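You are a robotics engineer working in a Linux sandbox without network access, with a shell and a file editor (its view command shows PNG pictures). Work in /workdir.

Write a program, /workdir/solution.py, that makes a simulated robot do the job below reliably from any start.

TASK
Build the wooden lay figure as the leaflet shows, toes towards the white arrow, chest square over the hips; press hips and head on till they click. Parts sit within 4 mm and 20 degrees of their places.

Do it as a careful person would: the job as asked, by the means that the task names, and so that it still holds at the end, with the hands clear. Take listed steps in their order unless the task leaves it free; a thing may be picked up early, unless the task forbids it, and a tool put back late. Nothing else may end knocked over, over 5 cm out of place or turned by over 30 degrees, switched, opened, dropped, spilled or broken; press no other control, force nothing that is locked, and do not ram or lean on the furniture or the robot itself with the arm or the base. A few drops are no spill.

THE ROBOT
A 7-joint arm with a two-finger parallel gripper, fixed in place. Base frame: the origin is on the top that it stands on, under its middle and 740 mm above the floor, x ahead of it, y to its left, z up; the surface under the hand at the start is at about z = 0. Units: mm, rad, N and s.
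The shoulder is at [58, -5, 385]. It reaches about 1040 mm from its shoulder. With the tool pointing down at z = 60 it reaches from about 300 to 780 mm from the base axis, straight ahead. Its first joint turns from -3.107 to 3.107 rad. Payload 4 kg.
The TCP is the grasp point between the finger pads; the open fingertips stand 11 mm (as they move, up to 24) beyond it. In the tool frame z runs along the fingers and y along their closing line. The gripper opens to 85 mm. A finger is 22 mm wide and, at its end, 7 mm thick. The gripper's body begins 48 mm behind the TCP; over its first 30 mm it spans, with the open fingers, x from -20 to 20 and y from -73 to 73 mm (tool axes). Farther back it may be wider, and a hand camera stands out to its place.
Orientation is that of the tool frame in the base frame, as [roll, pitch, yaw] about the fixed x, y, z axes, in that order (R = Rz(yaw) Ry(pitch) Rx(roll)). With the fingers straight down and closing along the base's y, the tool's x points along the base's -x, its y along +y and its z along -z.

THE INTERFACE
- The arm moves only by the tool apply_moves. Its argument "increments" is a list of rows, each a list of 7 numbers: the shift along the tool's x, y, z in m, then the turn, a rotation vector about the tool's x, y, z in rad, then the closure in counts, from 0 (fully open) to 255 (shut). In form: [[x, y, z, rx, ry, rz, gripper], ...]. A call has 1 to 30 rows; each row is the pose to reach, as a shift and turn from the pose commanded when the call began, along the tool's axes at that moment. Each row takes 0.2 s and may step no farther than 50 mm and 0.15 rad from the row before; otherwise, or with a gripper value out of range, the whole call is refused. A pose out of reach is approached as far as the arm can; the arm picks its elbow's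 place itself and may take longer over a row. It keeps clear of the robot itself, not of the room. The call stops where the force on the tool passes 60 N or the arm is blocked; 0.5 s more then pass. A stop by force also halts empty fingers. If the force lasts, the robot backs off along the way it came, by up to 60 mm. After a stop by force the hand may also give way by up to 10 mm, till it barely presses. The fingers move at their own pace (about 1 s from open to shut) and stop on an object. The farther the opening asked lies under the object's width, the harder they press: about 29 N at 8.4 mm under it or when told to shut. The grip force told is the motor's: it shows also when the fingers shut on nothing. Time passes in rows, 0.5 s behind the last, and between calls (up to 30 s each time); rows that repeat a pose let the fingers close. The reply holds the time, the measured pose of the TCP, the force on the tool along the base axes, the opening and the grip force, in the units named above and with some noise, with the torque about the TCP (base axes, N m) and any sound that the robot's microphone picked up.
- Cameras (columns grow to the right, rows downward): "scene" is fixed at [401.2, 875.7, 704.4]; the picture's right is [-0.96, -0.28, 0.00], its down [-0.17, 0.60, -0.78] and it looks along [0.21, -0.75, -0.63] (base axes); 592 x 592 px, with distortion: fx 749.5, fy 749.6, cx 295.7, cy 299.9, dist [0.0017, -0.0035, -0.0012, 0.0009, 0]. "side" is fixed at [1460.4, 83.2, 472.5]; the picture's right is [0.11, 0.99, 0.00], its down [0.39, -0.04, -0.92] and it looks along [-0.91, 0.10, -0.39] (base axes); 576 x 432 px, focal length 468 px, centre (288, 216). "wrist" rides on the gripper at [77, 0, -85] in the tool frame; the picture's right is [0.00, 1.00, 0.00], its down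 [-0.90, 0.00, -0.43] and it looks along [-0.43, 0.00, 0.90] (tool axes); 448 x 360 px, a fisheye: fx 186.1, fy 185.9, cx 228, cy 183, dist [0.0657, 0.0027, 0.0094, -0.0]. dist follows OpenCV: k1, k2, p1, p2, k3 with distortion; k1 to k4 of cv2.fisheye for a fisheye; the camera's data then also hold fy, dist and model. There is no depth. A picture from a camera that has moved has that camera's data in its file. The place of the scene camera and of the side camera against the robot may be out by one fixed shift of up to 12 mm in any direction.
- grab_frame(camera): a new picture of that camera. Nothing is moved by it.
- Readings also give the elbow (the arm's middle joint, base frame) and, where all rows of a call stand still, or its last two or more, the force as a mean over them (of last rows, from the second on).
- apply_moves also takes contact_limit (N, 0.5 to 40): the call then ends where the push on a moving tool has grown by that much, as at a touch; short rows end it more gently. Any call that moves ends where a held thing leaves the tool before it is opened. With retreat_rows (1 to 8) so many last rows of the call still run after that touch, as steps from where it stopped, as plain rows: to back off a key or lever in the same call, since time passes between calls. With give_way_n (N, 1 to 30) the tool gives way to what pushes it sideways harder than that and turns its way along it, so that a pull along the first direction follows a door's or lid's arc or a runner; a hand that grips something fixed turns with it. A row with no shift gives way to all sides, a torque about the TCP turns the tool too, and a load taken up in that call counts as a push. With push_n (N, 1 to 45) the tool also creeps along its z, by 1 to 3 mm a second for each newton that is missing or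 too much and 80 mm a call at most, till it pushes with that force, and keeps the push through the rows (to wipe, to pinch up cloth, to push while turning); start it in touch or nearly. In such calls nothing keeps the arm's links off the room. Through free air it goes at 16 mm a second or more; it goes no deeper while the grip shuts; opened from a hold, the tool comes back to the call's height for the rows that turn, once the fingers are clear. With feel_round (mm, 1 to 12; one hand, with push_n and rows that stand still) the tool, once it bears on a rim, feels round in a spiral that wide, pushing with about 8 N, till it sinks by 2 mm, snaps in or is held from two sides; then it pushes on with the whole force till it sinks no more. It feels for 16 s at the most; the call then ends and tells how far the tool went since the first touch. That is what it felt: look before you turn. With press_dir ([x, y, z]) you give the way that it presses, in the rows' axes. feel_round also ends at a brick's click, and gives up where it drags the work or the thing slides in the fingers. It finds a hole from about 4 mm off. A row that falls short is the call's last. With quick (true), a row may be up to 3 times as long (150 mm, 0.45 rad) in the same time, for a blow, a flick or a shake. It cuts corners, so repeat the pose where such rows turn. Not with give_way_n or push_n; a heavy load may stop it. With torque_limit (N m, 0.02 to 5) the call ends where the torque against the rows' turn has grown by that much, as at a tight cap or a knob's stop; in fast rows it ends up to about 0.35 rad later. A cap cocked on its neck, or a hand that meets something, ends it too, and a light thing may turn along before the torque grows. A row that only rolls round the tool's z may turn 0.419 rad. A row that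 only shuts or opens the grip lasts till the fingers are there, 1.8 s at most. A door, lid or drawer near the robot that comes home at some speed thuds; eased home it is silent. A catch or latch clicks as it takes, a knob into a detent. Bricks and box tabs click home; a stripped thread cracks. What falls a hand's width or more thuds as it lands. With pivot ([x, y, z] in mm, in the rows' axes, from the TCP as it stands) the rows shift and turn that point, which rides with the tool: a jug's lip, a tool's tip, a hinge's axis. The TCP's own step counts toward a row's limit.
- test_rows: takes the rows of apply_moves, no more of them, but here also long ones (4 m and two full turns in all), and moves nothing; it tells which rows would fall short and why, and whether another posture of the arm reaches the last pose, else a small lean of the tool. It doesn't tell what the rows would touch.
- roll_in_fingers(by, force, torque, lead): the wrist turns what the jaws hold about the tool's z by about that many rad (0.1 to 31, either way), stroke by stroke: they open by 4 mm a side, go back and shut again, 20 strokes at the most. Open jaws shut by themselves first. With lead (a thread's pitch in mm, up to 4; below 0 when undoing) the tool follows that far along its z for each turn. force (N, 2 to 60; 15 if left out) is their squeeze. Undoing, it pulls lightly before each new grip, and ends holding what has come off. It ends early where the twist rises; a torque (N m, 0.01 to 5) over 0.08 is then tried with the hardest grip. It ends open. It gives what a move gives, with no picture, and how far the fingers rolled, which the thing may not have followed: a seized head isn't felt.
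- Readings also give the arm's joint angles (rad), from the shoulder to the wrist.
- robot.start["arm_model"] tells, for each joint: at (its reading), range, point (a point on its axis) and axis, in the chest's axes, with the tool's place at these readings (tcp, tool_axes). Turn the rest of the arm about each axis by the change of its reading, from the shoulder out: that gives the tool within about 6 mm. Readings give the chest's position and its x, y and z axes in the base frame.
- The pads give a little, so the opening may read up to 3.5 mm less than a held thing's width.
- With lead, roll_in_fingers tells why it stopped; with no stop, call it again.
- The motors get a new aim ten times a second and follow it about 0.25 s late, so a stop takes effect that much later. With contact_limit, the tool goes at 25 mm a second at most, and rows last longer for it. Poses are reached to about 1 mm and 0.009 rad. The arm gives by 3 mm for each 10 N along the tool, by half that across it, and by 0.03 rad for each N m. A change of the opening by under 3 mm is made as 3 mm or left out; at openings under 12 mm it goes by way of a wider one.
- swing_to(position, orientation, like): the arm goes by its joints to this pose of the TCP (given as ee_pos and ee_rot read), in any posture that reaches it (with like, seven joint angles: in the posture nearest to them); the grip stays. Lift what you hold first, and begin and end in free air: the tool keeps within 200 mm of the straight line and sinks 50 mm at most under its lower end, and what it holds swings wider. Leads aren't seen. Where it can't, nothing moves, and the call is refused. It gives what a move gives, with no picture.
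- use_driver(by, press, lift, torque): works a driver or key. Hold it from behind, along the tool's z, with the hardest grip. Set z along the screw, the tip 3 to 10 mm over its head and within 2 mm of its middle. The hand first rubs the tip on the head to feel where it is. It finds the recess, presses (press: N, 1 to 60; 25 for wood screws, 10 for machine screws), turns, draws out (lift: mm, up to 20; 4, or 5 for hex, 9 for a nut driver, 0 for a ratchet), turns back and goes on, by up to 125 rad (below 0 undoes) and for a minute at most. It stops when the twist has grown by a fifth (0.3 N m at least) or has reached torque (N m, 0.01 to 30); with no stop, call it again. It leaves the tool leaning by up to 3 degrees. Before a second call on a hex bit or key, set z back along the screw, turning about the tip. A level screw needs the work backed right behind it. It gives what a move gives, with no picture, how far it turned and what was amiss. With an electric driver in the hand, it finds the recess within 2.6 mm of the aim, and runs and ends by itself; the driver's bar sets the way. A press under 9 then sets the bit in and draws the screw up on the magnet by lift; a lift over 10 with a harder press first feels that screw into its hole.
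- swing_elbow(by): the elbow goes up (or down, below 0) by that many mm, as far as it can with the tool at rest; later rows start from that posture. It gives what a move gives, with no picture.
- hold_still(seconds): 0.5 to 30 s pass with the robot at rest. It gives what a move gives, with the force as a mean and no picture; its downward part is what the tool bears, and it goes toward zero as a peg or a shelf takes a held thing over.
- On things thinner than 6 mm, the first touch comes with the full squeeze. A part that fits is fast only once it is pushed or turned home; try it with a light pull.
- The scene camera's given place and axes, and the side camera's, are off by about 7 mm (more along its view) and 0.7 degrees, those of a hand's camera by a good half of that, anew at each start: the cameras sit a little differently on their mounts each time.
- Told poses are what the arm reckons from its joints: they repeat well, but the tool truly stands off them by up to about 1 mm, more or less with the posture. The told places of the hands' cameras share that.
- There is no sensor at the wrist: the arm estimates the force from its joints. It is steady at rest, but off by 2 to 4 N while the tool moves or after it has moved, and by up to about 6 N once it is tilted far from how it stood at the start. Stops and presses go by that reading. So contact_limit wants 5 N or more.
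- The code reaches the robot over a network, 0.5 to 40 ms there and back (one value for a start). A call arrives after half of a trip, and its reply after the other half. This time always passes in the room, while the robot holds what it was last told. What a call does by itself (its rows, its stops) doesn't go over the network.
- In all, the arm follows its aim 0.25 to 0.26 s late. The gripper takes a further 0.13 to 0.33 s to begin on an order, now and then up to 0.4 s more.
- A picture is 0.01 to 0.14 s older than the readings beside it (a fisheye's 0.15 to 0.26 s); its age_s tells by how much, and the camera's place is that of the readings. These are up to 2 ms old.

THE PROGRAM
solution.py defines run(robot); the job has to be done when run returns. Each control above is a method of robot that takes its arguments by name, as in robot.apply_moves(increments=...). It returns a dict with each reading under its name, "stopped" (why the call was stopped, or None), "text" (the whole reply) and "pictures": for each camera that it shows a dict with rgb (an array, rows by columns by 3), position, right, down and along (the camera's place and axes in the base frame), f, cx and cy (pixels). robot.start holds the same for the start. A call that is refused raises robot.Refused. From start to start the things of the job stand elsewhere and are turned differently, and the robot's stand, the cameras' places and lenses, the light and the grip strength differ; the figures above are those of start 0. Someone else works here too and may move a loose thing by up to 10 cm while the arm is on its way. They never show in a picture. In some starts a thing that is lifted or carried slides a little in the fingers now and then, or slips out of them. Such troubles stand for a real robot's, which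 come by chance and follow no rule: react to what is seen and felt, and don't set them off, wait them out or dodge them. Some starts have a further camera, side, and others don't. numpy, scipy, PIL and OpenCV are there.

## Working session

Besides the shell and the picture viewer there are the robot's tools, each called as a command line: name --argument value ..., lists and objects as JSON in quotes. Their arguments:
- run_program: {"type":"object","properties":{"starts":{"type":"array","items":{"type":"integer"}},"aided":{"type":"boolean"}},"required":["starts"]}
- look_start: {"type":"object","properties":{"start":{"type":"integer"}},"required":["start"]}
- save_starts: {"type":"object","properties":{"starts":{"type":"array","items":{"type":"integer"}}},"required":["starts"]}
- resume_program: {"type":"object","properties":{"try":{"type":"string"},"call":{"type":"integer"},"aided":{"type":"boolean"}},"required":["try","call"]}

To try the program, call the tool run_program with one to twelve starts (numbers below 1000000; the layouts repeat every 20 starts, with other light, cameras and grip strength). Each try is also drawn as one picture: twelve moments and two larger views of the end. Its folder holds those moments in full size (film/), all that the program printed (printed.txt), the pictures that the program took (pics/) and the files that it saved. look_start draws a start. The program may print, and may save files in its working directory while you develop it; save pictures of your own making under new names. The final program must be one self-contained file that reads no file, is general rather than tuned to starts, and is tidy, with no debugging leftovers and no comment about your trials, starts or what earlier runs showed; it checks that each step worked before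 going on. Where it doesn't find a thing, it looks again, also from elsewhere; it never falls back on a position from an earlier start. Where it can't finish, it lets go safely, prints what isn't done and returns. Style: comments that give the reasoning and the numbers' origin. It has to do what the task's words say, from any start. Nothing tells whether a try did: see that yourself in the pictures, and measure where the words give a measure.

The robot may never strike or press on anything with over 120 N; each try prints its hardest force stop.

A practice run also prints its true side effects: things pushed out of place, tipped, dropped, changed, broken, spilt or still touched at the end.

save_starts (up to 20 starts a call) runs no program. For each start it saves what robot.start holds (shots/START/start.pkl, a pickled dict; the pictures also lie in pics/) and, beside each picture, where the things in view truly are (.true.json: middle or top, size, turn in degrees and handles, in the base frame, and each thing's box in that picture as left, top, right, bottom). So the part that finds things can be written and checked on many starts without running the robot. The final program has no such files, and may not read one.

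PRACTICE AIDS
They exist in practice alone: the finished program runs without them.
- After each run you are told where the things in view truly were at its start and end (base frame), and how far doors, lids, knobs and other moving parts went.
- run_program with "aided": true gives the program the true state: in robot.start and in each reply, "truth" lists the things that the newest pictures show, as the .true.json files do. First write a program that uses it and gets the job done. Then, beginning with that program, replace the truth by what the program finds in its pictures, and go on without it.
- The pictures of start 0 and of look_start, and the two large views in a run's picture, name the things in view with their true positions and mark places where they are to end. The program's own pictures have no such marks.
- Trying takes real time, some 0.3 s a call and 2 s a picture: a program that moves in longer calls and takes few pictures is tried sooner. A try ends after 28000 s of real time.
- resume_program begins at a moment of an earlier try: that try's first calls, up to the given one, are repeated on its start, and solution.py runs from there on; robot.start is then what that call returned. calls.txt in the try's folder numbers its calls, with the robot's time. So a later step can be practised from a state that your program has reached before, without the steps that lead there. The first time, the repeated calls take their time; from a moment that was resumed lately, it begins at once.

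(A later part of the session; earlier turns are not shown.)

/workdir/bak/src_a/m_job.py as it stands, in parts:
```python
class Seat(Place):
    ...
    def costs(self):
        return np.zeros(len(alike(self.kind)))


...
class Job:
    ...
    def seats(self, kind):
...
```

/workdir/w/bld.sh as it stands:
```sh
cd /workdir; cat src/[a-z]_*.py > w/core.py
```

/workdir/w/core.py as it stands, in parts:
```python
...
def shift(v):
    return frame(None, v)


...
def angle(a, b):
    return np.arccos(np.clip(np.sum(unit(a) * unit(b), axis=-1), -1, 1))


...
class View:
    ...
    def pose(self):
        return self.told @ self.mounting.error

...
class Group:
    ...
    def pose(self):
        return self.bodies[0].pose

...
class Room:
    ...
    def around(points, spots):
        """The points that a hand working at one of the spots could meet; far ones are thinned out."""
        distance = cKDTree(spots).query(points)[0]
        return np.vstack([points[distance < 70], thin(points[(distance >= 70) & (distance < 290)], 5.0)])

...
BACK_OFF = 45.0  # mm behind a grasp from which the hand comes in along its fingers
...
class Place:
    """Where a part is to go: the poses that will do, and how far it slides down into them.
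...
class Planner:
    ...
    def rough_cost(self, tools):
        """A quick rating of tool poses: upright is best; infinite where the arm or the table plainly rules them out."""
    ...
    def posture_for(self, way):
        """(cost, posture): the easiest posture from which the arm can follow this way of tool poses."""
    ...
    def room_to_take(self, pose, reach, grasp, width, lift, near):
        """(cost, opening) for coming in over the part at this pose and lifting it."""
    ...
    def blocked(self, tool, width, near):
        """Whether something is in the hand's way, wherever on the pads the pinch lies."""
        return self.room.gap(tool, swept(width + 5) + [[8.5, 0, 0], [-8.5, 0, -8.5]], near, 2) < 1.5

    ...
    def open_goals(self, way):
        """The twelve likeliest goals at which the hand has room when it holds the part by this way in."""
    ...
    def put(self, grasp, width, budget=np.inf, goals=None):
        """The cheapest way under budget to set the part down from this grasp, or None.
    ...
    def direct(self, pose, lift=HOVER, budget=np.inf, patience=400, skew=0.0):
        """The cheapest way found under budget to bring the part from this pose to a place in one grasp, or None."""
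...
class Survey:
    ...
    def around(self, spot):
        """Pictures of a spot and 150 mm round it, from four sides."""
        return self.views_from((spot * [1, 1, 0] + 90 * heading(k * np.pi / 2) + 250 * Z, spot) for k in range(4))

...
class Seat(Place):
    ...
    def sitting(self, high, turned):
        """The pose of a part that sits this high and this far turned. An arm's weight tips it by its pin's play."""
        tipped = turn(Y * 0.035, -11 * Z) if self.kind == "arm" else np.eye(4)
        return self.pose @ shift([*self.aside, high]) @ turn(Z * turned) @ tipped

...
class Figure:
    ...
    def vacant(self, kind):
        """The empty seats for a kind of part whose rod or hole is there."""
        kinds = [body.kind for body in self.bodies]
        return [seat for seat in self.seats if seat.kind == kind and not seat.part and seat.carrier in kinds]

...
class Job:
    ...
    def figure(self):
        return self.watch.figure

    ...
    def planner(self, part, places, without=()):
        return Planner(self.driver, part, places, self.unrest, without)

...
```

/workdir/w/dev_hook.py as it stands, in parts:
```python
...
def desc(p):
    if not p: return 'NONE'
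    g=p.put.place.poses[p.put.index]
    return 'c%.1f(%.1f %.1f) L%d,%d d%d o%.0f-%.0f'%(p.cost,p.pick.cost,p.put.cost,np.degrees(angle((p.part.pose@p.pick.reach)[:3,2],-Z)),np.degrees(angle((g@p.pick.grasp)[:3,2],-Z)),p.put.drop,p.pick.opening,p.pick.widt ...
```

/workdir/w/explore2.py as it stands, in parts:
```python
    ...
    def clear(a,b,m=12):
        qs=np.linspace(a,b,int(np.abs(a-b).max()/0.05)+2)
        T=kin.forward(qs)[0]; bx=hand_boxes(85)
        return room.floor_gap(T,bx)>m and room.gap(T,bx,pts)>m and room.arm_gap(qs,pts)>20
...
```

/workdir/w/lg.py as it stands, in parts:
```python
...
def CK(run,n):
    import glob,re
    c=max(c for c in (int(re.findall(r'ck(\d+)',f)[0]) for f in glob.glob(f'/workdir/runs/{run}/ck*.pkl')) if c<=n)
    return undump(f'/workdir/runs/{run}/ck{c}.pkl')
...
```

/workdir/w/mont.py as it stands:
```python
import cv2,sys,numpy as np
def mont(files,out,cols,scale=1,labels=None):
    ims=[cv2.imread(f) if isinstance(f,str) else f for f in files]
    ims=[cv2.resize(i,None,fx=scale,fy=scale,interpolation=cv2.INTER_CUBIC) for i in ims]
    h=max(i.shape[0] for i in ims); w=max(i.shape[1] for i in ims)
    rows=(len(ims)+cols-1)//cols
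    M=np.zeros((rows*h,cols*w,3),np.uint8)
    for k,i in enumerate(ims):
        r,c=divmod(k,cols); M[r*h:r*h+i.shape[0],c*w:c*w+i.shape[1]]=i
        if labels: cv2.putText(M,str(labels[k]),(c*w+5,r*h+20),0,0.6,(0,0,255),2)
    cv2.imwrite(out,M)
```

```bash
cd /workdir; sed -n 331,622p src/m_job.py; cat src/l_figure.py
```

```text
        """A plan that takes away the loose part which covers this one, or is most in the hand's way to it."""
        crowd = [other for other in self.watch.loose if other is not part and np.linalg.norm(other.middle - part.middle) < 200]
        then = crowd and self.bring_out(part, skew, crowd)
        if not then:
            return None
        hand = part.pose @ then.pick.reach, swept(then.pick.opening)
        other = min(self.cover(part) or crowd, key=lambda other: self.room.gap(*hand, other.cloud(), 100))
        return next(filter(None, (self.bring_out(other, skew) for skew in SKEWS)), None)

    # ---- Taking ----

    def go(self, posture):
        self.driver.get_clear()
        route = self.driver.route(posture)
        if route is None:
            raise Trouble("there is no clear way for the arm")
        self.driver.swing(route)

    def bring(self, kind):
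        plan = self.choose(kind)
        note("PLAN", plan.part.kind, type(plan.put.place).__name__, desc(plan))
        self.approach(plan)
        self.take(plan)
        self.deliver(plan.put)

    def approach(self, plan):
        """Come to BACK_OFF behind the grasp, and see from there just where the part is."""
        driver, watch, part, before = self.driver, self.watch, plan.part, plan.part.pose
        seat = next((seat for seat in self.figure.filled if seat.part is part), None)
        driver.get_clear()
        driver.grip(plan.pick.opening)
        if not seat:
            # Someone may have moved things, so the hand looks before it goes down among them.
            back = part.pose @ plan.pick.reach @ shift(-BACK_OFF * Z)
            above = driver.track(plan.pick.posture, [shift(Z * height) @ back for height in (40, 80)])
            route = above is not None and driver.route(above[-1])
            if route:
                driver.swing(route)
                watch.roll_call([driver.look()])
        if watch.to_search:
            raise Trouble("something has been moved")
        self.go(plan.pick.posture)
        views = watch.stereo([part])
        if seat:
            watch.follow_figure(views)
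            if seat.carrier == "chest":
                watch.examine(self.seat_of("chest"), views)
            watch.examine(seat, views)
        else:
            best_fit(part, views, [body for body in watch.bodies if body is not part])
            note("take", part.kind, len(views), part.match, *gap6(before, part.pose))
            self.room.note(part)
            if part.match < 0.6:
                watch.lose(part)
            watch.roll_call(views)
        if (watch.to_search or pose_gap(part.kind, before, part.pose) > 8
                or not self.planner(part, [plan.put.place]).holds_good(plan)):
            tidy(part)
            raise Trouble(f"the {part.kind} does not lie as was thought")

    def seat_of(self, kind):
        return next(seat for seat in self.figure.seats if seat.kind == kind)

    def take(self, plan):
        """Grasp the part and lift it."""
        driver, part, pick = self.driver, plan.part, plan.pick
        tool = part.pose @ pick.reach
        back = tool @ shift(-BACK_OFF * Z)
        driver.glide(back)
        driver.glide(tool, contact_limit=8)
        note(" at", driver.reading["stopped"], *gap6(tool, driver.tool))
        self.first_hold = inv(driver.tool) @ tool @ inv(pick.grasp)
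        arrived = np.linalg.norm(driver.tool[:3, 3] - tool[:3, 3]) < 3
        if arrived:
            driver.grip(pick.width - SQUEEZE)
            driver.rest()
        note(" width", driver.width, pick.width, driver.reading["gripper_force"], *gap6(tool, driver.tool))
        if not arrived or abs(driver.width - pick.width) > 4:
            driver.grip(pick.opening)
            driver.glide(back)
            raise Trouble(f"the fingers did not get hold of the {part.kind}")
        self.held, self.grip_width, self.fumbles = part, driver.width, 0
        driver.load = Body(part.kind, self.first_hold)
        if plan.lift:
            self.watch.remove(part)
            driver.nudge(Z * plan.lift, step=10, contact_limit=15)
            self.check_hold(driver.look())

    def check_grip(self):
        """Empty fingers shut to the opening that was asked, and hardly press."""
        driver, part = self.driver, self.held
        part.pose = driver.tool @ self.in_hand
        if driver.width < self.grip_width - 5 and driver.reading["gripper_force"] < 5:
            self.held = driver.load = None
            self.watch.lose(part)
            raise Trouble(f"the {part.kind} slipped out of the fingers")

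    def check_hold(self, view):
        """See how the part sits in the fingers now.

        One picture tells distance and lean badly, so the pose at the grasp stays the starting
        point, till the picture plainly shows that the part has slid.
        """
        self.check_grip()
        seen, now = view.carried[0], self.in_hand
        seen.pose = view.tool @ self.first_hold
        match = fit([seen], [view], (), (4, 3, 2, 2), (1.0, 0.025))[0]
        if match > 0.6 and seen.seen > 20:
            now = inv(view.tool) @ seen.pose
        if match < 0.8:
            seen.pose = view.tool @ self.first_hold
            slid = fit([seen], [view], (), (10, 7, 5, 3, 2, 2), (3.0, 0.1))[0]
            if slid > max(0.7, match + 0.15) and seen.seen > 20:
                now, match = inv(view.tool) @ seen.pose, slid
                self.first_hold = now = nearest_alike(seen.kind, now, self.in_hand)
        now = nearest_alike(seen.kind, now, self.in_hand)
        note(" hold", match, seen.seen, apply(now, mouth(seen.kind)) - apply(self.in_hand, mouth(seen.kind)),
             np.degrees(rotvec(now @ inv(self.in_hand))), self.driver.width)
        self.driver.load.pose, seen.pose = now, view.tool @ now

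    # ---- Setting down ----

    def put_down(self):
        """Find a place for the held part as it now sits in the fingers: its seat if that can be, else the board."""
        part = self.held
        self.check_hold(self.driver.look())
        self.fumbles += 1
        due = next((seat.kind for seat in self.figure.seats if not seat.part), None)
        vacant = self.figure.vacant(due) if due == part.kind and self.fumbles < 3 else []
        put = vacant and self.planner(part, vacant).put(inv(self.in_hand), self.grip_width)
        # At worst it is set down just as it is held, and falls over.
        for rests in ([rest @ spin for rest in safe_rests(part.kind) for spin in spins(part.kind)],
                      [grounded(part.kind, part.pose)]):
            spots = [] if put else parking(self.room, part, rests)
            if len(spots):
                put = self.planner(part, [Place(spots, drop=12)]).put(inv(self.in_hand), self.grip_width)
        if not put:
            raise Trouble(f"there is no place for the {part.kind}")
        note("PUT", part.kind, type(put.place).__name__, put.cost)
        self.deliver(put)

    def put_down_here(self):
        """The last resort: lower the held part till it touches, and let go."""
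        driver = self.driver
        lowest = apply(driver.tool @ self.in_hand, self.held.shape.hull)[:, 2].min()
        driver.nudge(-Z * lowest, step=15, contact_limit=6)
        self.let_go()

    def deliver(self, put):
        self.go(put.posture)
        if isinstance(put.place, Seat):
            self.insert(put.place, put)
        else:
            self.park(put.place.poses[put.index], put.drop)

    def park(self, pose, drop):
        """Set the held part down on the board."""
        driver, part = self.driver, self.held
        view = driver.look()
        self.check_hold(view)
        self.watch.roll_call([view])
        driver.glide(shift(Z * drop) @ pose @ inv(self.in_hand), contact_limit=5)
        note(" parked", driver.reading["stopped"], *gap6(pose @ inv(self.in_hand), driver.tool))
        self.let_go()
        part.pose = pose
        self.watch.add(tidy(part))

    def insert(self, seat, put):
        """Bring the hovering part into its seat."""
        driver, watch, views = self.driver, self.watch, []

        def aim(new):
            views.extend(new)
            self.check_hold(views[-1])
            watch.follow_figure(views)
            if seat.carrier == "chest":
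                watch.examine(self.seat_of("chest"), views)
            return seat.poses[put.index] @ inv(self.in_hand)

        tool = aim(watch.stereo(self.figure.bodies))
        # A last look from just over the way in sees the part and the figure with the same errors.
        if driver.glide(shift(Z * (seat.depth + 10)) @ tool, contact_limit=8):
            driver.glide(shift(Z * seat.hover) @ tool)
            raise Trouble(f"the {seat.kind} met something on its way down")
        tool = aim([driver.look()])
        driver.clicked = False
        self.lower(seat, self.feel_in(seat, tool), put.drop)

    def feel_in(self, seat, tool):
        """Start the held part on its rod or in its hole; gives the tool's pose for the seat as it was felt.

        Where the part bears on the rim, it is lifted and tried at the next likeliest spot: sliding
        it there would drag the loose stand along.
        """
        driver, hunch, rims = self.driver, Hunch(seat.kind == "hips"), []
        across = axes(tool[:3, 1], Z)[:3, :2]
        # A catch begins 3.5 mm down the way in. Other parts have to go in by more than they could give in the fingers.
        needed = 3.5 if seat.clicks else 6.5

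        def sunk():
            return tool[2, 3] + seat.depth - driver.tool[2, 3]

        def descend():
            driver.glide(shift(Z * (seat.depth - needed - 1.5)) @ tried, step=1.0, contact_limit=5)
            self.check_grip()

        for _ in range(24 if seat.kind == "hips" else 14):
            x, y, twist = hunch.likeliest()
            tried = shift(across @ [x, y]) @ turn(Z * twist / LEG_X, seat.pose[:3, 3]) @ tool
            driver.glide(shift(Z * (seat.depth + 3)) @ tried, step=15)
            descend()
            note(" probe", np.array([x, y, twist]), driver.reading["stopped"] is not None, driver.tool[:3, 3] - tool[:3, 3] - Z * seat.depth, driver.reading["force"])
            # The arm misses its aim by up to 1 mm, so what counts is where the part really came down.
            hunch.rule_out([*([x, y] + (driver.tool - tried)[:3, 3] @ across), twist])
            rim = np.median(rims) + 0.4 if len(rims) > 2 else -0.3
            rims.append(sunk())
            if rim < sunk() < needed:
                # Below the rim it is in the chamfer, or at the catch, and a firmer push may do it.
                driver.push_down(10 if seat.clicks else 7, 4.5 - min(sunk(), 2.5))
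                if seat.clicks and 2.5 < sunk() < needed:
                    driver.push_down(16)
                elif not seat.clicks and sunk() > rims[-1] + 1.5:
                    descend()
                    if sunk() < needed:
                        break  # it gave way in the fingers
            if driver.clicked or sunk() > needed:
                return shift((driver.tool - tried)[:3, 3] * [1, 1, 0]) @ tried
            driver.nudge(Z * (sunk() + 3.5))
        driver.nudge(Z * (sunk() + 5))
        driver.glide(shift(Z * seat.hover) @ tool, step=15)
        self.fumbles += 2  # a new grasp gives a new look at the part
        raise Trouble(f"the {seat.kind} did not find its way in")

    def lower(self, seat, tool, drop):
        """Bring the part down to its seat, press it home if it is one that clicks, let go and look at it."""
        driver, watch, part = self.driver, self.watch, self.held
        if seat.clicks:
            # The click is under 6 mm away. The pads begin to slide at about 28 N, so only a repeated try comes near that.
            if not driver.clicked:
                driver.push_down(18 + 4 * seat.mended)
            seat.clicked = driver.clicked
            note(" pressed", seat.clicked, driver.tool[:3, 3] - tool[:3, 3], driver.reading["force"])
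        elif driver.tool[2, 3] > tool[2, 3] + drop + 2:
            driver.glide(shift(Z * (drop + 0.5)) @ tool, step=5, contact_limit=10)
            note(" down", driver.reading["stopped"], driver.tool[:3, 3] - tool[:3, 3], driver.reading["force"], extra(driver.reading))
        high = 0 if seat.clicked else driver.tool[2, 3] - tool[2, 3]
        self.let_go()
        seat.aside, seat.high, seat.turned = np.zeros(2), 0.0, 0.0
        watch.seat(part, seat)
        watch.to_review = True
        views = watch.stereo([part])
        watch.follow_figure(views)
        best = watch.examine(seat, views, high)
        note(" seated", seat.kind, len(views), best.match, best.seen)
        # Where these pictures leave a doubt, and whenever the figure is complete, it is looked at from all sides.
        watch.to_review = best.match < 0.7 or best.seen < 30 or all(seat.part for seat in self.figure.seats)
        self.unrest = 0.0

    def let_go(self):
        driver = self.driver
        driver.grip(self.grip_width + LET_GO)
        self.held = driver.load = None
        driver.glide(driver.aim @ driver.drift @ shift(-BACK_OFF * Z), step=10)

    def mend(self, seat):
        """Take a seated part again, turn it right and push it down."""
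        driver, part = self.driver, seat.part
        seat.mended += 1
        note("MEND", seat.kind, seat.high, np.degrees(seat.turned), seat.clicked)
        plan = self.planner(part, [Place([seat.sitting(0, 0)])]).direct(part.pose, 0)
        if not plan:
            raise Trouble(f"there is no way to take the {seat.kind} again")
        note("PLAN", desc(plan))
        self.approach(plan)
        if not seat.sits_well():
            self.take(plan)
            tool = seat.sitting(0, 0) @ inv(self.in_hand)
            driver.glide(shift(Z * (driver.tool[2, 3] - tool[2, 3])) @ tool)
            driver.clicked = False
            self.lower(seat, tool, 0)


def cheapest(plans):
    return min((plan for plan in plans if plan), key=lambda plan: plan.cost, default=None)


def run(robot):
    job = Job(robot)
    try:
        job.work()
    finally:
        job.finish()
# --------------------------------------------------------------------------
# The figure
# --------------------------------------------------------------------------

PLAY = 0.5  # mm that a part can shift on its rod


class Seat(Place):
    """A place in the figure, given in the frame of the body whose rod or hole makes it.

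    twist is how far a part may be turned in it: by as much as moves the far side of what it
    carries by 2 mm, half of what the task allows.
    """

    def __init__(self, figure, kind, carrier, local, depth, drop, twist=np.pi):
        self.figure, self.kind, self.carrier, self.local = figure, kind, carrier, local
        self.depth, self.drop, self.twist = depth, drop, twist
        # An arm's limb hangs beside the chest, so a swing must end with all of it above the chest.
        self.hover = max(depth + HOVER, 15 - SHAPES[kind].hull[:, 2].min())
        self.part, self.mended = None, 0
        self.clicks, self.clicked = kind in ("hips", "head"), False
        self.aside, self.high, self.turned = np.zeros(2), 0.0, 0.0  # how the part sits here

    @property
    def pose(self):
        return self.figure.body(self.carrier).pose @ self.local

    @property
    def poses(self):
        return self.pose @ np.array(alike(self.kind))

    def sitting(self, high, turned):
        """The pose of a part that sits this high and this far turned. An arm's weight tips it by its pin's play."""
        tipped = turn(Y * 0.035, -11 * Z) if self.kind == "arm" else np.eye(4)
        return self.pose @ shift([*self.aside, high]) @ turn(Z * turned) @ tipped

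    def record(self, pose, high):
        """Keep what can be true of a fitted pose: the part can only turn on its rod, and shift by its play."""
        off = inv(self.pose) @ nearest_alike(self.kind, pose, self.pose)
        aside = apply(off, mouth(self.kind) / 2)[:2]
        self.aside, self.high = aside / max(1, np.linalg.norm(aside) / PLAY), high
        self.turned = 0.0 if self.kind == "hips" else rotvec(off)[2]

    def sits_well(self):
        """A round part has nothing to catch on: if it is a little high, the next one bears it down."""
        down = self.high < (4 if self.kind in ROUND else 2.5) or not self.figure.may_hang(self)
        return down and abs(self.turned) < self.twist and self.clicked == self.clicks


class Figure:
    """The stand, and the seats in the order of the leaflet with what sits in them."""

    def __init__(self, stand):
        self.stand = stand
        legs = [X * x for x in (-LEG_X, LEG_X)]
        # Heights add up the parts' lengths; a depth is what then is left of the rod (or the pin's length).
        self.seats = [Seat(self, *row) for row in (
            *[("shin", "stand", shift(leg + DISC_TOP * Z), 125, 4, 0.18) for leg in legs],
            *[("thigh", "stand", shift(leg + 87 * Z), 63, 4) for leg in legs],
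            ("hips", "stand", shift(143 * Z), 7, 0),
            ("ball", "hips", shift(28 * Z), 74, 8),
            ("chest", "hips", shift(44 * Z), 58, 4, 0.06),
            *[("arm", "chest", turn(Z * yaw) @ shift([SHOULDER_X, 0, 50]), 22, 12, 0.13) for yaw in (0, np.pi)],
            ("head", "hips", shift(94 * Z), 8, 0))]

    @property
    def filled(self):
        return [seat for seat in self.seats if seat.part]

    @property
    def bodies(self):
        return [self.stand] + [seat.part for seat in self.filled]

    def body(self, kind):
        return next(body for body in self.bodies if body.kind == kind)

    def vacant(self, kind):
        """The empty seats for a kind of part whose rod or hole is there."""
        kinds = [body.kind for body in self.bodies]
        return [seat for seat in self.seats if seat.kind == kind and not seat.part and seat.carrier in kinds]

    def arrange(self):
        """Put each seated part where its seat has it; the arms go with the chest."""
        for seat in self.filled:
            seat.part.pose = seat.sitting(seat.high, seat.turned)

    def follow(self, views, others):
        """Fit the figure as a whole to the pictures, since the stand is loose; tells whether it was found."""
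        group = Group(self.bodies)
        before, best = group.pose, (0.5, None)
        for reaches, doubt in (((4, 3, 2, 2), (1.5, 0.01)), ((12, 8, 5, 3, 2, 2), (8, 0.1))):
            group.pose = before
            match = fit([group], views, others, reaches, doubt, upright)[0]
            note(" follow", len(views), match, group.seen, *gap6(before, group.pose))
            if group.seen < 60:  # too little of it shows to tell
                best = (1.0, before)
            elif match > best[0]:
                best = (match + 0.05, group.pose)
            if best[0] > 0.85:
                break
        if best[1] is None:
            group.pose = before
            return False
        # The parts' play on their rods can pass for a turn of 1.5 degrees; only the arrow tells it better.
        like = best[1] if angle(best[1][:3, 1], before[:3, 1]) > 0.026 else before
        alone = Body("stand", axes(like[:3, 1], Z, best[1][:3, 3]))
        fit([alone], views, [other for other in others if other is not self.stand], (3, 2, 2), (1.0, 0.02), upright)
        group.pose = axes(alone.pose[:3, 1], Z, best[1][:3, 3])
        return True

    def may_hang(self, seat):
        """Whether a part could sit too high. It can't once it, or a part over it on the rods, has clicked."""
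        return seat.kind == "arm" or not any(other.clicked for other in self.seats[self.seats.index(seat):])

    def examine(self, seat, views, others, highest=0.0):
        """Fit the part in a seat, where it may have turned or hung up as high as highest; gives the best fit."""
        def tried(high, turned):
            part = Body(seat.kind, seat.sitting(high, turned))
            part.match = fit([part], views, others, (4, 3, 2, 2), (0.6, 0.1), threaded(part.pose))[0]
            # What shows counts for or against a pose; hanging up is rare, so it needs the clearer case.
            part.high, part.worth = high, (part.match - 0.5 - 0.06 * (high > 0)) * np.sqrt(min(part.seen, 100))
            return part

        others = [other for other in others if other is not seat.part]
        ways = [tried(high, seat.turned) for high in {0.0, seat.high * self.may_hang(seat)}]
        if self.may_hang(seat) and (highest > 2.5 or max(way.match for way in ways) < 0.8):
            ways += [tried(high, seat.turned) for high in np.arange(3, max(highest, min(seat.depth, 24)) + 1, 3)]
        best = max(ways, key=lambda way: way.worth)
        if best.match < 0.8 and seat.twist < np.pi:
            ways += [tried(high, turned) for high in {0.0, best.high} for turned in np.linspace(-1.2, 1.2, 9)]
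        best = max(ways, key=lambda way: way.worth)
        if best.match > 0.6 and best.seen > 30:
            seat.record(best.pose, best.high)
            self.arrange()
        note("  exam", seat.kind, len(views), len(ways), best.match, best.seen, seat.aside, seat.high, np.degrees(seat.turned))
        return best


def threaded(pose):
    """A hold for fit: the part keeps this pose's lean and height, which pictures from above tell badly."""
    def hold(body):
        lean = np.column_stack([np.eye(6)[3:5], np.cross(body.pose[:3, 2], pose[:3, 2])[:2]]) / 0.01
        return np.vstack([lean, np.append(np.eye(6)[2], pose[2, 3] - body.pose[2, 3]) / 0.3])
    return hold
```

```bash
cd /workdir/w; export OMP_NUM_THREADS=1 OPENBLAS_NUM_THREADS=1; sh bld.sh; ls ../runs/017_start78/ck* ../runs/017_start64/ck*; grep -n "PLAN\|MEND\|TROUBLE" ../runs/017_start78/notes.txt | tail -12; grep -n "PLAN\|MEND\|TROUBLE" ../runs/017_start64/notes.txt | tail -22
```

```text
../runs/017_start64/ck1036.pkl
../runs/017_start64/ck144.pkl
../runs/017_start64/ck176.pkl
../runs/017_start64/ck224.pkl
../runs/017_start64/ck275.pkl
../runs/017_start64/ck329.pkl
../runs/017_start64/ck393.pkl
../runs/017_start64/ck446.pkl
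../runs/017_start64/ck501.pkl
../runs/017_start64/ck516.pkl
../runs/017_start64/ck546.pkl
../runs/017_start64/ck599.pkl
../runs/017_start64/ck62.pkl
../runs/017_start64/ck651.pkl
../runs/017_start64/ck677.pkl
../runs/017_start64/ck722.pkl
../runs/017_start64/ck786.pkl
../runs/017_start64/ck849.pkl
../runs/017_start64/ck873.pkl
../runs/017_start64/ck903.pkl
../runs/017_start64/ck91.pkl
../runs/017_start64/ck918.pkl
../runs/017_start64/ck977.pkl
../runs/017_start78/ck112.pkl
../runs/017_start78/ck163.pkl
../runs/017_start78/ck213.pkl
../runs/017_start78/ck267.pkl
../runs/017_start78/ck298.pkl
../runs/017_start78/ck358.pkl
../runs/017_start78/ck412.pkl
../runs/017_start78/ck464.pkl
../runs/017_start78/ck483.pkl
../runs/017_start78/ck533.pkl
../runs/017_start78/ck595.pkl
../runs/017_start78/ck62.pkl
../runs/017_start78/ck625.pkl
../runs/017_start78/ck679.pkl
../runs/017_start78/ck740.pkl
56:213 PLAN thigh Seat c0.0(0.0 0.0) L7,7 d0 o34-22
70:267 PLAN hips Place c2.3(0.5 0.1) L18,21 d0 o64-52
77:298 PLAN hips Seat c1.7(0.5 1.2) L46,52 d0 o64-52
96:358 PLAN ball Seat c1.2(1.1 0.1) L21,22 d0 o39-27
110:412 PLAN chest Seat c0.0(0.0 0.0) L7,7 d0 o47-35
124:464 PLAN arm Seat c3.4(1.9 1.5) L59,30 d12 o40-28
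126:483 TROUBLE the arm does not lie as was thought 
127:483 PLAN arm Seat c4.3(3.0 1.3) L58,30 d12 o40-28
143:533 PLAN arm Seat c0.6(0.5 0.1) L2,0 d0 o26-14
168:595 PLAN arm Place c4.4(0.9 0.2) L2,1 d0 o40-28
175:625 PLAN arm Seat c3.3(2.0 1.3) L58,30 d12 o40-28
191:679 PLAN head Seat c0.7(0.3 0.4) L17,60 d0 o40-28
142:516 PLAN arm Place c6.1(2.5 0.2) L34,1 d0 o41-33
149:546 PLAN arm Seat c3.3(1.7 1.6) L58,30 d12 o40-28
165:599 PLAN arm Seat c0.6(0.5 0.1) L2,0 d0 o26-14
228:722 MEND thigh 3 0.0 False
229:722 TROUBLE there is no way to take the thigh again 
230:722 MEND thigh 3 0.0 False
231:722 TROUBLE there is no way to take the thigh again 
232:722 MEND thigh 3 0.0 False
233:722 TROUBLE there is no way to take the thigh again 
234:722 PLAN arm Seat c4.9(2.8 2.1) L51,37 d12 o40-28
251:786 PLAN arm Seat c0.6(0.5 0.1) L2,0 d0 o26-14
300:873 MEND chest 0.0 4.32 False
301:873 PLAN c0.0(0.0 0.0) L7,7 d0 o47-35
309:903 MEND arm 15 -6.53 False
310:903 TROUBLE there is no way to take the arm again 
311:903 MEND arm 15 -6.53 False
312:903 PLAN c0.8(0.5 0.3) L5,5 d0 o26-14
317:918 TROUBLE the arm does not lie as was thought 
318:918 MEND arm 0.0 -19.17 False
319:918 TROUBLE there is no way to take the arm again 
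320:918 PLAN arm Seat c7.1(3.7 3.5) L19,74 d2 o33-28
338:977 PLAN head Seat c0.7(0.3 0.4) L16,60 d0 o40-28
```

```bash
cd /workdir/w; export OMP_NUM_THREADS=1 OPENBLAS_NUM_THREADS=1; python - <<'E'
from lg import *
from collections import Counter
for run,n in (('017_start78',533),('017_start64',599),('017_start64',918)):
    job=CK(run,n); job.driver.kin.refused=[]
    for seat in job.figure.filled:
        if seat.kind!='arm': continue
        p=seat.part
        print(run,n,'seat',job.figure.seats.index(seat),seat.high,np.degrees(seat.turned),'pose',p.pose[:3,3],p.pose[:3,2],'inclouds',p in job.room.clouds, [getattr(k,'kind',k) for k in job.room.clouds], job.unrest)
        for name,pl,lift in (('mend',job.planner(p,[Place([seat.sitting(0,0)])]),0),('swap',job.planner(p,job.figure.vacant('arm')),seat.hover)):
            print(name,desc(pl.direct(p.pose,lift)))
            G=pl.grasps; tools=p.pose@G[:,0]; r=pl.rough_cost(tools); C=Counter()
            near=job.room.around(pl.points,[p.middle])
            for i in np.flatnonzero(np.isfinite(r)):
                w=pl.widths[i]
                if not np.isfinite(pl.onward[i]).any(): k='onward'
                elif pl.blocked(tools[i],w,near): k='blocked'
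                elif not pl.open_goals(i): k='nogoal'
                else:
                    k='noroom'
                    for pad in np.argsort(pl.costs[i]):
                        room,o=pl.room_to_take(p.pose,G[i,pad],G[i,pad],w,lift,near); t=p.pose@G[i,pad]
                        if o:
                            k='take'
                            if pl.posture_for([t@shift(-BACK_OFF*Z),t,shift(Z*lift)@t])[1] is None: k='posture'
                            elif pl.put(G[i,pad],w): k='ok'
                            break
                C[k,round(w)]+=1
            print('   ',sorted(C.items()))
E
```

```text
017_start78 533 seat 7 0.0 -1.4545068748809993 pose [548.09 111.92 238.01] [-0.02  0.03  1.  ] inclouds True ['robot', 'holder', 'pins', 'stand', 'leaflet', 'rim', 'cloth', 'head', 'arm', 'shin', 'shin', 'thigh', 'thigh', 'hips', 'ball', 'chest', 'arm'] 0.0
mend NONE
    [(('blocked', 11), 404), (('blocked', 12), 298), (('blocked', 13), 330), (('blocked', 14), 358), (('blocked', 28), 18), (('nogoal', 14), 2), (('noroom', 11), 20), (('noroom', 12), 24), (('noroom', 14), 4), (('noroom', 28), 18), (('ok', 11), 87), (('ok', 12), 6), (('ok', 13), 14), (('ok', 14), 200), (('ok', 28), 2), (('onward', 11), 2), (('onward', 13), 2), (('onward', 14), 4), (('posture', 11), 1), (('posture', 12), 44), (('posture', 13), 20), (('posture', 14), 14), (('take', 11), 2), (('take', 12), 140), (('take', 13), 146), (('take', 14), 28)]
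swap NONE
    [(('blocked', 11), 325), (('blocked', 12), 266), (('blocked', 13), 278), (('blocked', 14), 298), (('blocked', 28), 10), (('nogoal', 12), 14), (('nogoal', 13), 32), (('noroom', 11), 44), (('noroom', 12), 78), (('noroom', 14), 6), (('noroom', 28), 12), (('ok', 11), 17), (('ok', 12), 26), (('ok', 13), 68), (('ok', 14), 130), (('ok', 28), 2), (('onward', 11), 118), (('onward', 12), 112), (('onward', 13), 112), (('onward', 14), 120), (('onward', 28), 14), (('posture', 14), 14), (('take', 11), 12), (('take', 12), 16), (('take', 13), 22), (('take', 14), 42)]
017_start64 599 seat 7 0.0 0.2808651577323524 pose [548.2  112.77 237.62] [-0.02  0.03  1.  ] inclouds True ['robot', 'holder', 'pins', 'stand', 'leaflet', 'rim', 'cloth', 'head', 'arm', 'shin', 'shin', 'thigh', 'thigh', 'hips', 'ball', 'chest', 'arm'] 0.0
mend NONE
    [(('blocked', 11), 404), (('blocked', 12), 284), (('blocked', 13), 330), (('blocked', 14), 356), (('blocked', 28), 14), (('noroom', 11), 20), (('noroom', 12), 32), (('noroom', 13), 2), (('noroom', 14), 4), (('noroom', 28), 20), (('ok', 11), 88), (('ok', 12), 7), (('ok', 13), 14), (('ok', 14), 196), (('ok', 28), 2), (('onward', 11), 4), (('posture', 11), 2), (('posture', 12), 50), (('posture', 13), 18), (('posture', 14), 14), (('posture', 28), 2), (('take', 12), 141), (('take', 13), 148), (('take', 14), 36)]
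swap NONE
    [(('blocked', 11), 327), (('blocked', 12), 266), (('blocked', 13), 278), (('blocked', 14), 292), (('blocked', 28), 8), (('nogoal', 12), 14), (('nogoal', 13), 32), (('noroom', 11), 40), (('noroom', 12), 72), (('noroom', 13), 2), (('noroom', 14), 4), (('noroom', 28), 14), (('ok', 11), 17), (('ok', 12), 34), (('ok', 13), 70), (('ok', 14), 132), (('ok', 28), 2), (('onward', 11), 116), (('onward', 12), 110), (('onward', 13), 106), (('onward', 14), 120), (('onward', 28), 14), (('posture', 14), 14), (('take', 11), 18), (('take', 12), 18), (('take', 13), 24), (('take', 14), 44)]
017_start64 918 seat 8 0.0 -19.168684798368187 pose [577.56  81.06 237.64] [ 0.02 -0.03  1.  ] inclouds True ['robot', 'holder', 'pins', 'stand', 'leaflet', 'rim', 'cloth', 'head', 'arm', 'shin', 'shin', 'thigh', 'thigh', 'hips', 'ball', 'chest', 'arm'] 0.30000000000000004
mend NONE
    [(('blocked', 11), 398), (('blocked', 12), 318), (('blocked', 13), 364), (('blocked', 14), 370), (('blocked', 28), 18), (('nogoal', 11), 1), (('nogoal', 12), 2), (('nogoal', 13), 2), (('nogoal', 14), 4), (('nogoal', 28), 2), (('noroom', 11), 22), (('noroom', 12), 37), (('noroom', 14), 2), (('noroom', 28), 8), (('ok', 11), 21), (('ok', 12), 6), (('ok', 13), 12), (('ok', 14), 108), (('ok', 28), 4), (('onward', 11), 24), (('onward', 12), 24), (('onward', 13), 26), (('onward', 14), 46), (('posture', 11), 7), (('posture', 12), 21), (('posture', 13), 8), (('posture', 14), 6), (('posture', 28), 2), (('take', 11), 13), (('take', 12), 78), (('take', 13), 76), (('take', 14), 50)]
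swap NONE
    [(('blocked', 11), 320), (('blocked', 12), 258), (('blocked', 13), 288), (('blocked', 14), 290), (('blocked', 28), 10), (('nogoal', 12), 8), (('nogoal', 13), 10), (('noroom', 11), 44), (('noroom', 12), 84), (('noroom', 13), 28), (('noroom', 14), 8), (('noroom', 28), 8), (('ok', 11), 26), (('ok', 12), 38), (('ok', 13), 62), (('ok', 14), 136), (('ok', 28), 4), (('onward', 11), 82), (('onward', 12), 78), (('onward', 13), 76), (('onward', 14), 82), (('onward', 28), 12), (('posture', 11), 14), (('posture', 12), 20), (('posture', 13), 22), (('posture', 14), 44), (('take', 13), 2), (('take', 14), 26)]
```

```bash
cd /workdir/w; export OMP_NUM_THREADS=1 OPENBLAS_NUM_THREADS=1; python - <<'E'
from lg import *
from collections import Counter
for run,n in (('017_start78',533),('017_start64',918)):
    job=CK(run,n); job.driver.kin.refused=[]
    for seat in job.figure.filled:
        if seat.kind!='arm': continue
        p=seat.part
        for name,pl,lift in (('mend',job.planner(p,[Place([seat.sitting(0,0)])]),0),('swap',job.planner(p,job.figure.vacant('arm')),seat.hover)):
            C=Counter(); rt=pl.room_to_take; pf=pl.posture_for; pt=pl.put
            def room_to_take(pose,reach,grasp,width,lift,near):
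                r=rt(pose,reach,grasp,width,lift,near); C['take',round(width,1),int(np.degrees(angle((pose@reach)[:3,2],-Z))//15*15),bool(r[1])]+=1; return r
            def put(*a):
                r=pt(*a); C['put',bool(r)]+=1; return r
            pl.room_to_take=room_to_take; pl.put=put
            t=time.time(); print(name,desc(pl.direct(p.pose,lift)),time.time()-t,sorted(C.items(),key=str)); C.clear()
            t=time.time(); print(name,desc(pl.direct(p.pose,lift,patience=4000)),time.time()-t,sorted(C.items(),key=str))
E
```

```text
mend NONE 4.542593240737915 [(('take', np.float64(12.0), 0, False), 12), (('take', np.float64(12.0), 15, False), 32), (('take', np.float64(12.0), 30, False), 14), (('take', np.float64(12.6), 0, False), 40), (('take', np.float64(12.6), 15, False), 28), (('take', np.float64(12.6), 30, False), 14), (('take', np.float64(13.8), 0, False), 56), (('take', np.float64(13.8), 15, False), 48), (('take', np.float64(13.8), 30, False), 24), (('take', np.float64(13.8), 45, False), 6), (('take', np.float64(14.4), 0, False), 54), (('take', np.float64(14.4), 15, False), 24), (('take', np.float64(14.4), 30, False), 10), (('take', np.float64(28.4), 0, False), 18), (('take', np.float64(28.4), 15, False), 16), (('take', np.float64(28.4), 30, False), 4)]
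mend c0.6(0.5 0.1) L2,2 d0 o26-14 5.936812162399292 [(('put', False), 17), (('put', True), 1), (('take', np.float64(12.0), 0, False), 18), (('take', np.float64(12.0), 15, False), 46), (('take', np.float64(12.0), 30, False), 22), (('take', np.float64(12.0), 30, True), 10), (('take', np.float64(12.6), 0, False), 66), (('take', np.float64(12.6), 15, False), 37), (('take', np.float64(12.6), 15, True), 4), (('take', np.float64(12.6), 30, False), 24), (('take', np.float64(13.8), 0, False), 64), (('take', np.float64(13.8), 15, False), 62), (('take', np.float64(13.8), 30, False), 40), (('take', np.float64(13.8), 45, False), 10), (('take', np.float64(14.4), 0, False), 89), (('take', np.float64(14.4), 0, True), 3), (('take', np.float64(14.4), 15, False), 39), (('take', np.float64(14.4), 15, True), 1), (('take', np.float64(14.4), 30, False), 20), (('take', np.float64(28.4), 0, False), 24), (('take', np.float64(28.4), 15, False), 22), (('take', np.float64(28.4), 30, False), 6)]
swap NONE 3.3034071922302246 [(('take', np.float64(12.0), 0, False), 2), (('take', np.float64(12.0), 15, False), 14), (('take', np.float64(12.0), 30, False), 3), (('take', np.float64(12.0), 45, False), 1), (('take', np.float64(12.6), 0, False), 12), (('take', np.float64(12.6), 15, False), 4), (('take', np.float64(13.8), 0, False), 85), (('take', np.float64(13.8), 15, False), 80), (('take', np.float64(13.8), 30, False), 48), (('take', np.float64(13.8), 45, False), 13), (('take', np.float64(14.4), 0, False), 16), (('take', np.float64(14.4), 15, False), 5), (('take', np.float64(28.4), 0, False), 54), (('take', np.float64(28.4), 15, False), 48), (('take', np.float64(28.4), 30, False), 15)]
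swap c1.4(1.1 0.2) L9,7 d2 o26-14 5.899695158004761 [(('put', False), 3), (('put', True), 2), (('take', np.float64(12.0), 0, False), 6), (('take', np.float64(12.0), 15, False), 51), (('take', np.float64(12.0), 30, False), 15), (('take', np.float64(12.0), 45, False), 5), (('take', np.float64(12.6), 0, False), 38), (('take', np.float64(12.6), 15, False), 21), (('take', np.float64(12.6), 30, False), 3), (('take', np.float64(13.8), 0, False), 140), (('take', np.float64(13.8), 0, True), 3), (('take', np.float64(13.8), 15, False), 127), (('take', np.float64(13.8), 15, True), 2), (('take', np.float64(13.8), 30, False), 88), (('take', np.float64(13.8), 45, False), 32), (('take', np.float64(13.8), 60, False), 3), (('take', np.float64(14.4), 0, False), 56), (('take', np.float64(14.4), 15, False), 26), (('take', np.float64(14.4), 30, False), 3), (('take', np.float64(28.4), 0, False), 72), (('take', np.float64(28.4), 15, False), 66), (('take', np.float64(28.4), 30, False), 22)]
mend NONE 4.401401519775391 [(('put', False), 4), (('take', np.float64(12.0), 0, False), 14), (('take', np.float64(12.0), 15, False), 35), (('take', np.float64(12.0), 30, False), 13), (('take', np.float64(12.0), 30, True), 2), (('take', np.float64(12.6), 0, False), 40), (('take', np.float64(12.6), 15, False), 29), (('take', np.float64(12.6), 15, True), 2), (('take', np.float64(12.6), 30, False), 7), (('take', np.float64(13.8), 0, False), 59), (('take', np.float64(13.8), 15, False), 49), (('take', np.float64(13.8), 30, False), 25), (('take', np.float64(13.8), 45, False), 3), (('take', np.float64(14.4), 0, False), 55), (('take', np.float64(14.4), 15, False), 29), (('take', np.float64(14.4), 30, False), 6), (('take', np.float64(28.4), 0, False), 20), (('take', np.float64(28.4), 15, False), 12)]
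mend c1.0(0.8 0.2) L2,2 d0 o26-14 5.074258804321289 [(('put', False), 8), (('put', True), 1), (('take', np.float64(12.0), 0, False), 19), (('take', np.float64(12.0), 15, False), 44), (('take', np.float64(12.0), 30, False), 16), (('take', np.float64(12.0), 30, True), 3), (('take', np.float64(12.0), 45, False), 1), (('take', np.float64(12.0), 45, True), 1), (('take', np.float64(12.6), 0, False), 58), (('take', np.float64(12.6), 15, False), 41), (('take', np.float64(12.6), 15, True), 2), (('take', np.float64(12.6), 30, False), 10), (('take', np.float64(12.6), 45, False), 3), (('take', np.float64(13.8), 0, False), 64), (('take', np.float64(13.8), 15, False), 59), (('take', np.float64(13.8), 30, False), 32), (('take', np.float64(13.8), 45, False), 7), (('take', np.float64(14.4), 0, False), 76), (('take', np.float64(14.4), 0, True), 3), (('take', np.float64(14.4), 15, False), 41), (('take', np.float64(14.4), 30, False), 10), (('take', np.float64(14.4), 45, False), 2), (('take', np.float64(28.4), 0, False), 22), (('take', np.float64(28.4), 15, False), 14)]
swap NONE 3.1739587783813477 [(('take', np.float64(12.0), 0, False), 4), (('take', np.float64(12.0), 15, False), 12), (('take', np.float64(12.0), 30, False), 3), (('take', np.float64(12.0), 45, False), 2), (('take', np.float64(12.6), 0, False), 10), (('take', np.float64(12.6), 15, False), 5), (('take', np.float64(13.8), 0, False), 89), (('take', np.float64(13.8), 15, False), 80), (('take', np.float64(13.8), 30, False), 53), (('take', np.float64(13.8), 45, False), 20), (('take', np.float64(14.4), 0, False), 16), (('take', np.float64(14.4), 15, False), 4), (('take', np.float64(28.4), 0, False), 53), (('take', np.float64(28.4), 15, False), 49)]
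swap c1.9(1.3 0.5) L17,14 d2 o26-14 5.244770765304565 [(('put', False), 1), (('put', True), 1), (('take', np.float64(12.0), 0, False), 11), (('take', np.float64(12.0), 15, False), 33), (('take', np.float64(12.0), 30, False), 14), (('take', np.float64(12.0), 45, False), 4), (('take', np.float64(12.0), 60, False), 1), (('take', np.float64(12.6), 0, False), 36), (('take', np.float64(12.6), 15, False), 20), (('take', np.float64(12.6), 30, False), 4), (('take', np.float64(13.8), 0, False), 125), (('take', np.float64(13.8), 15, False), 114), (('take', np.float64(13.8), 15, True), 2), (('take', np.float64(13.8), 30, False), 83), (('take', np.float64(13.8), 45, False), 41), (('take', np.float64(13.8), 60, False), 3), (('take', np.float64(14.4), 0, False), 53), (('take', np.float64(14.4), 15, False), 19), (('take', np.float64(14.4), 30, False), 3), (('take', np.float64(28.4), 0, False), 66), (('take', np.float64(28.4), 15, False), 62)]
```

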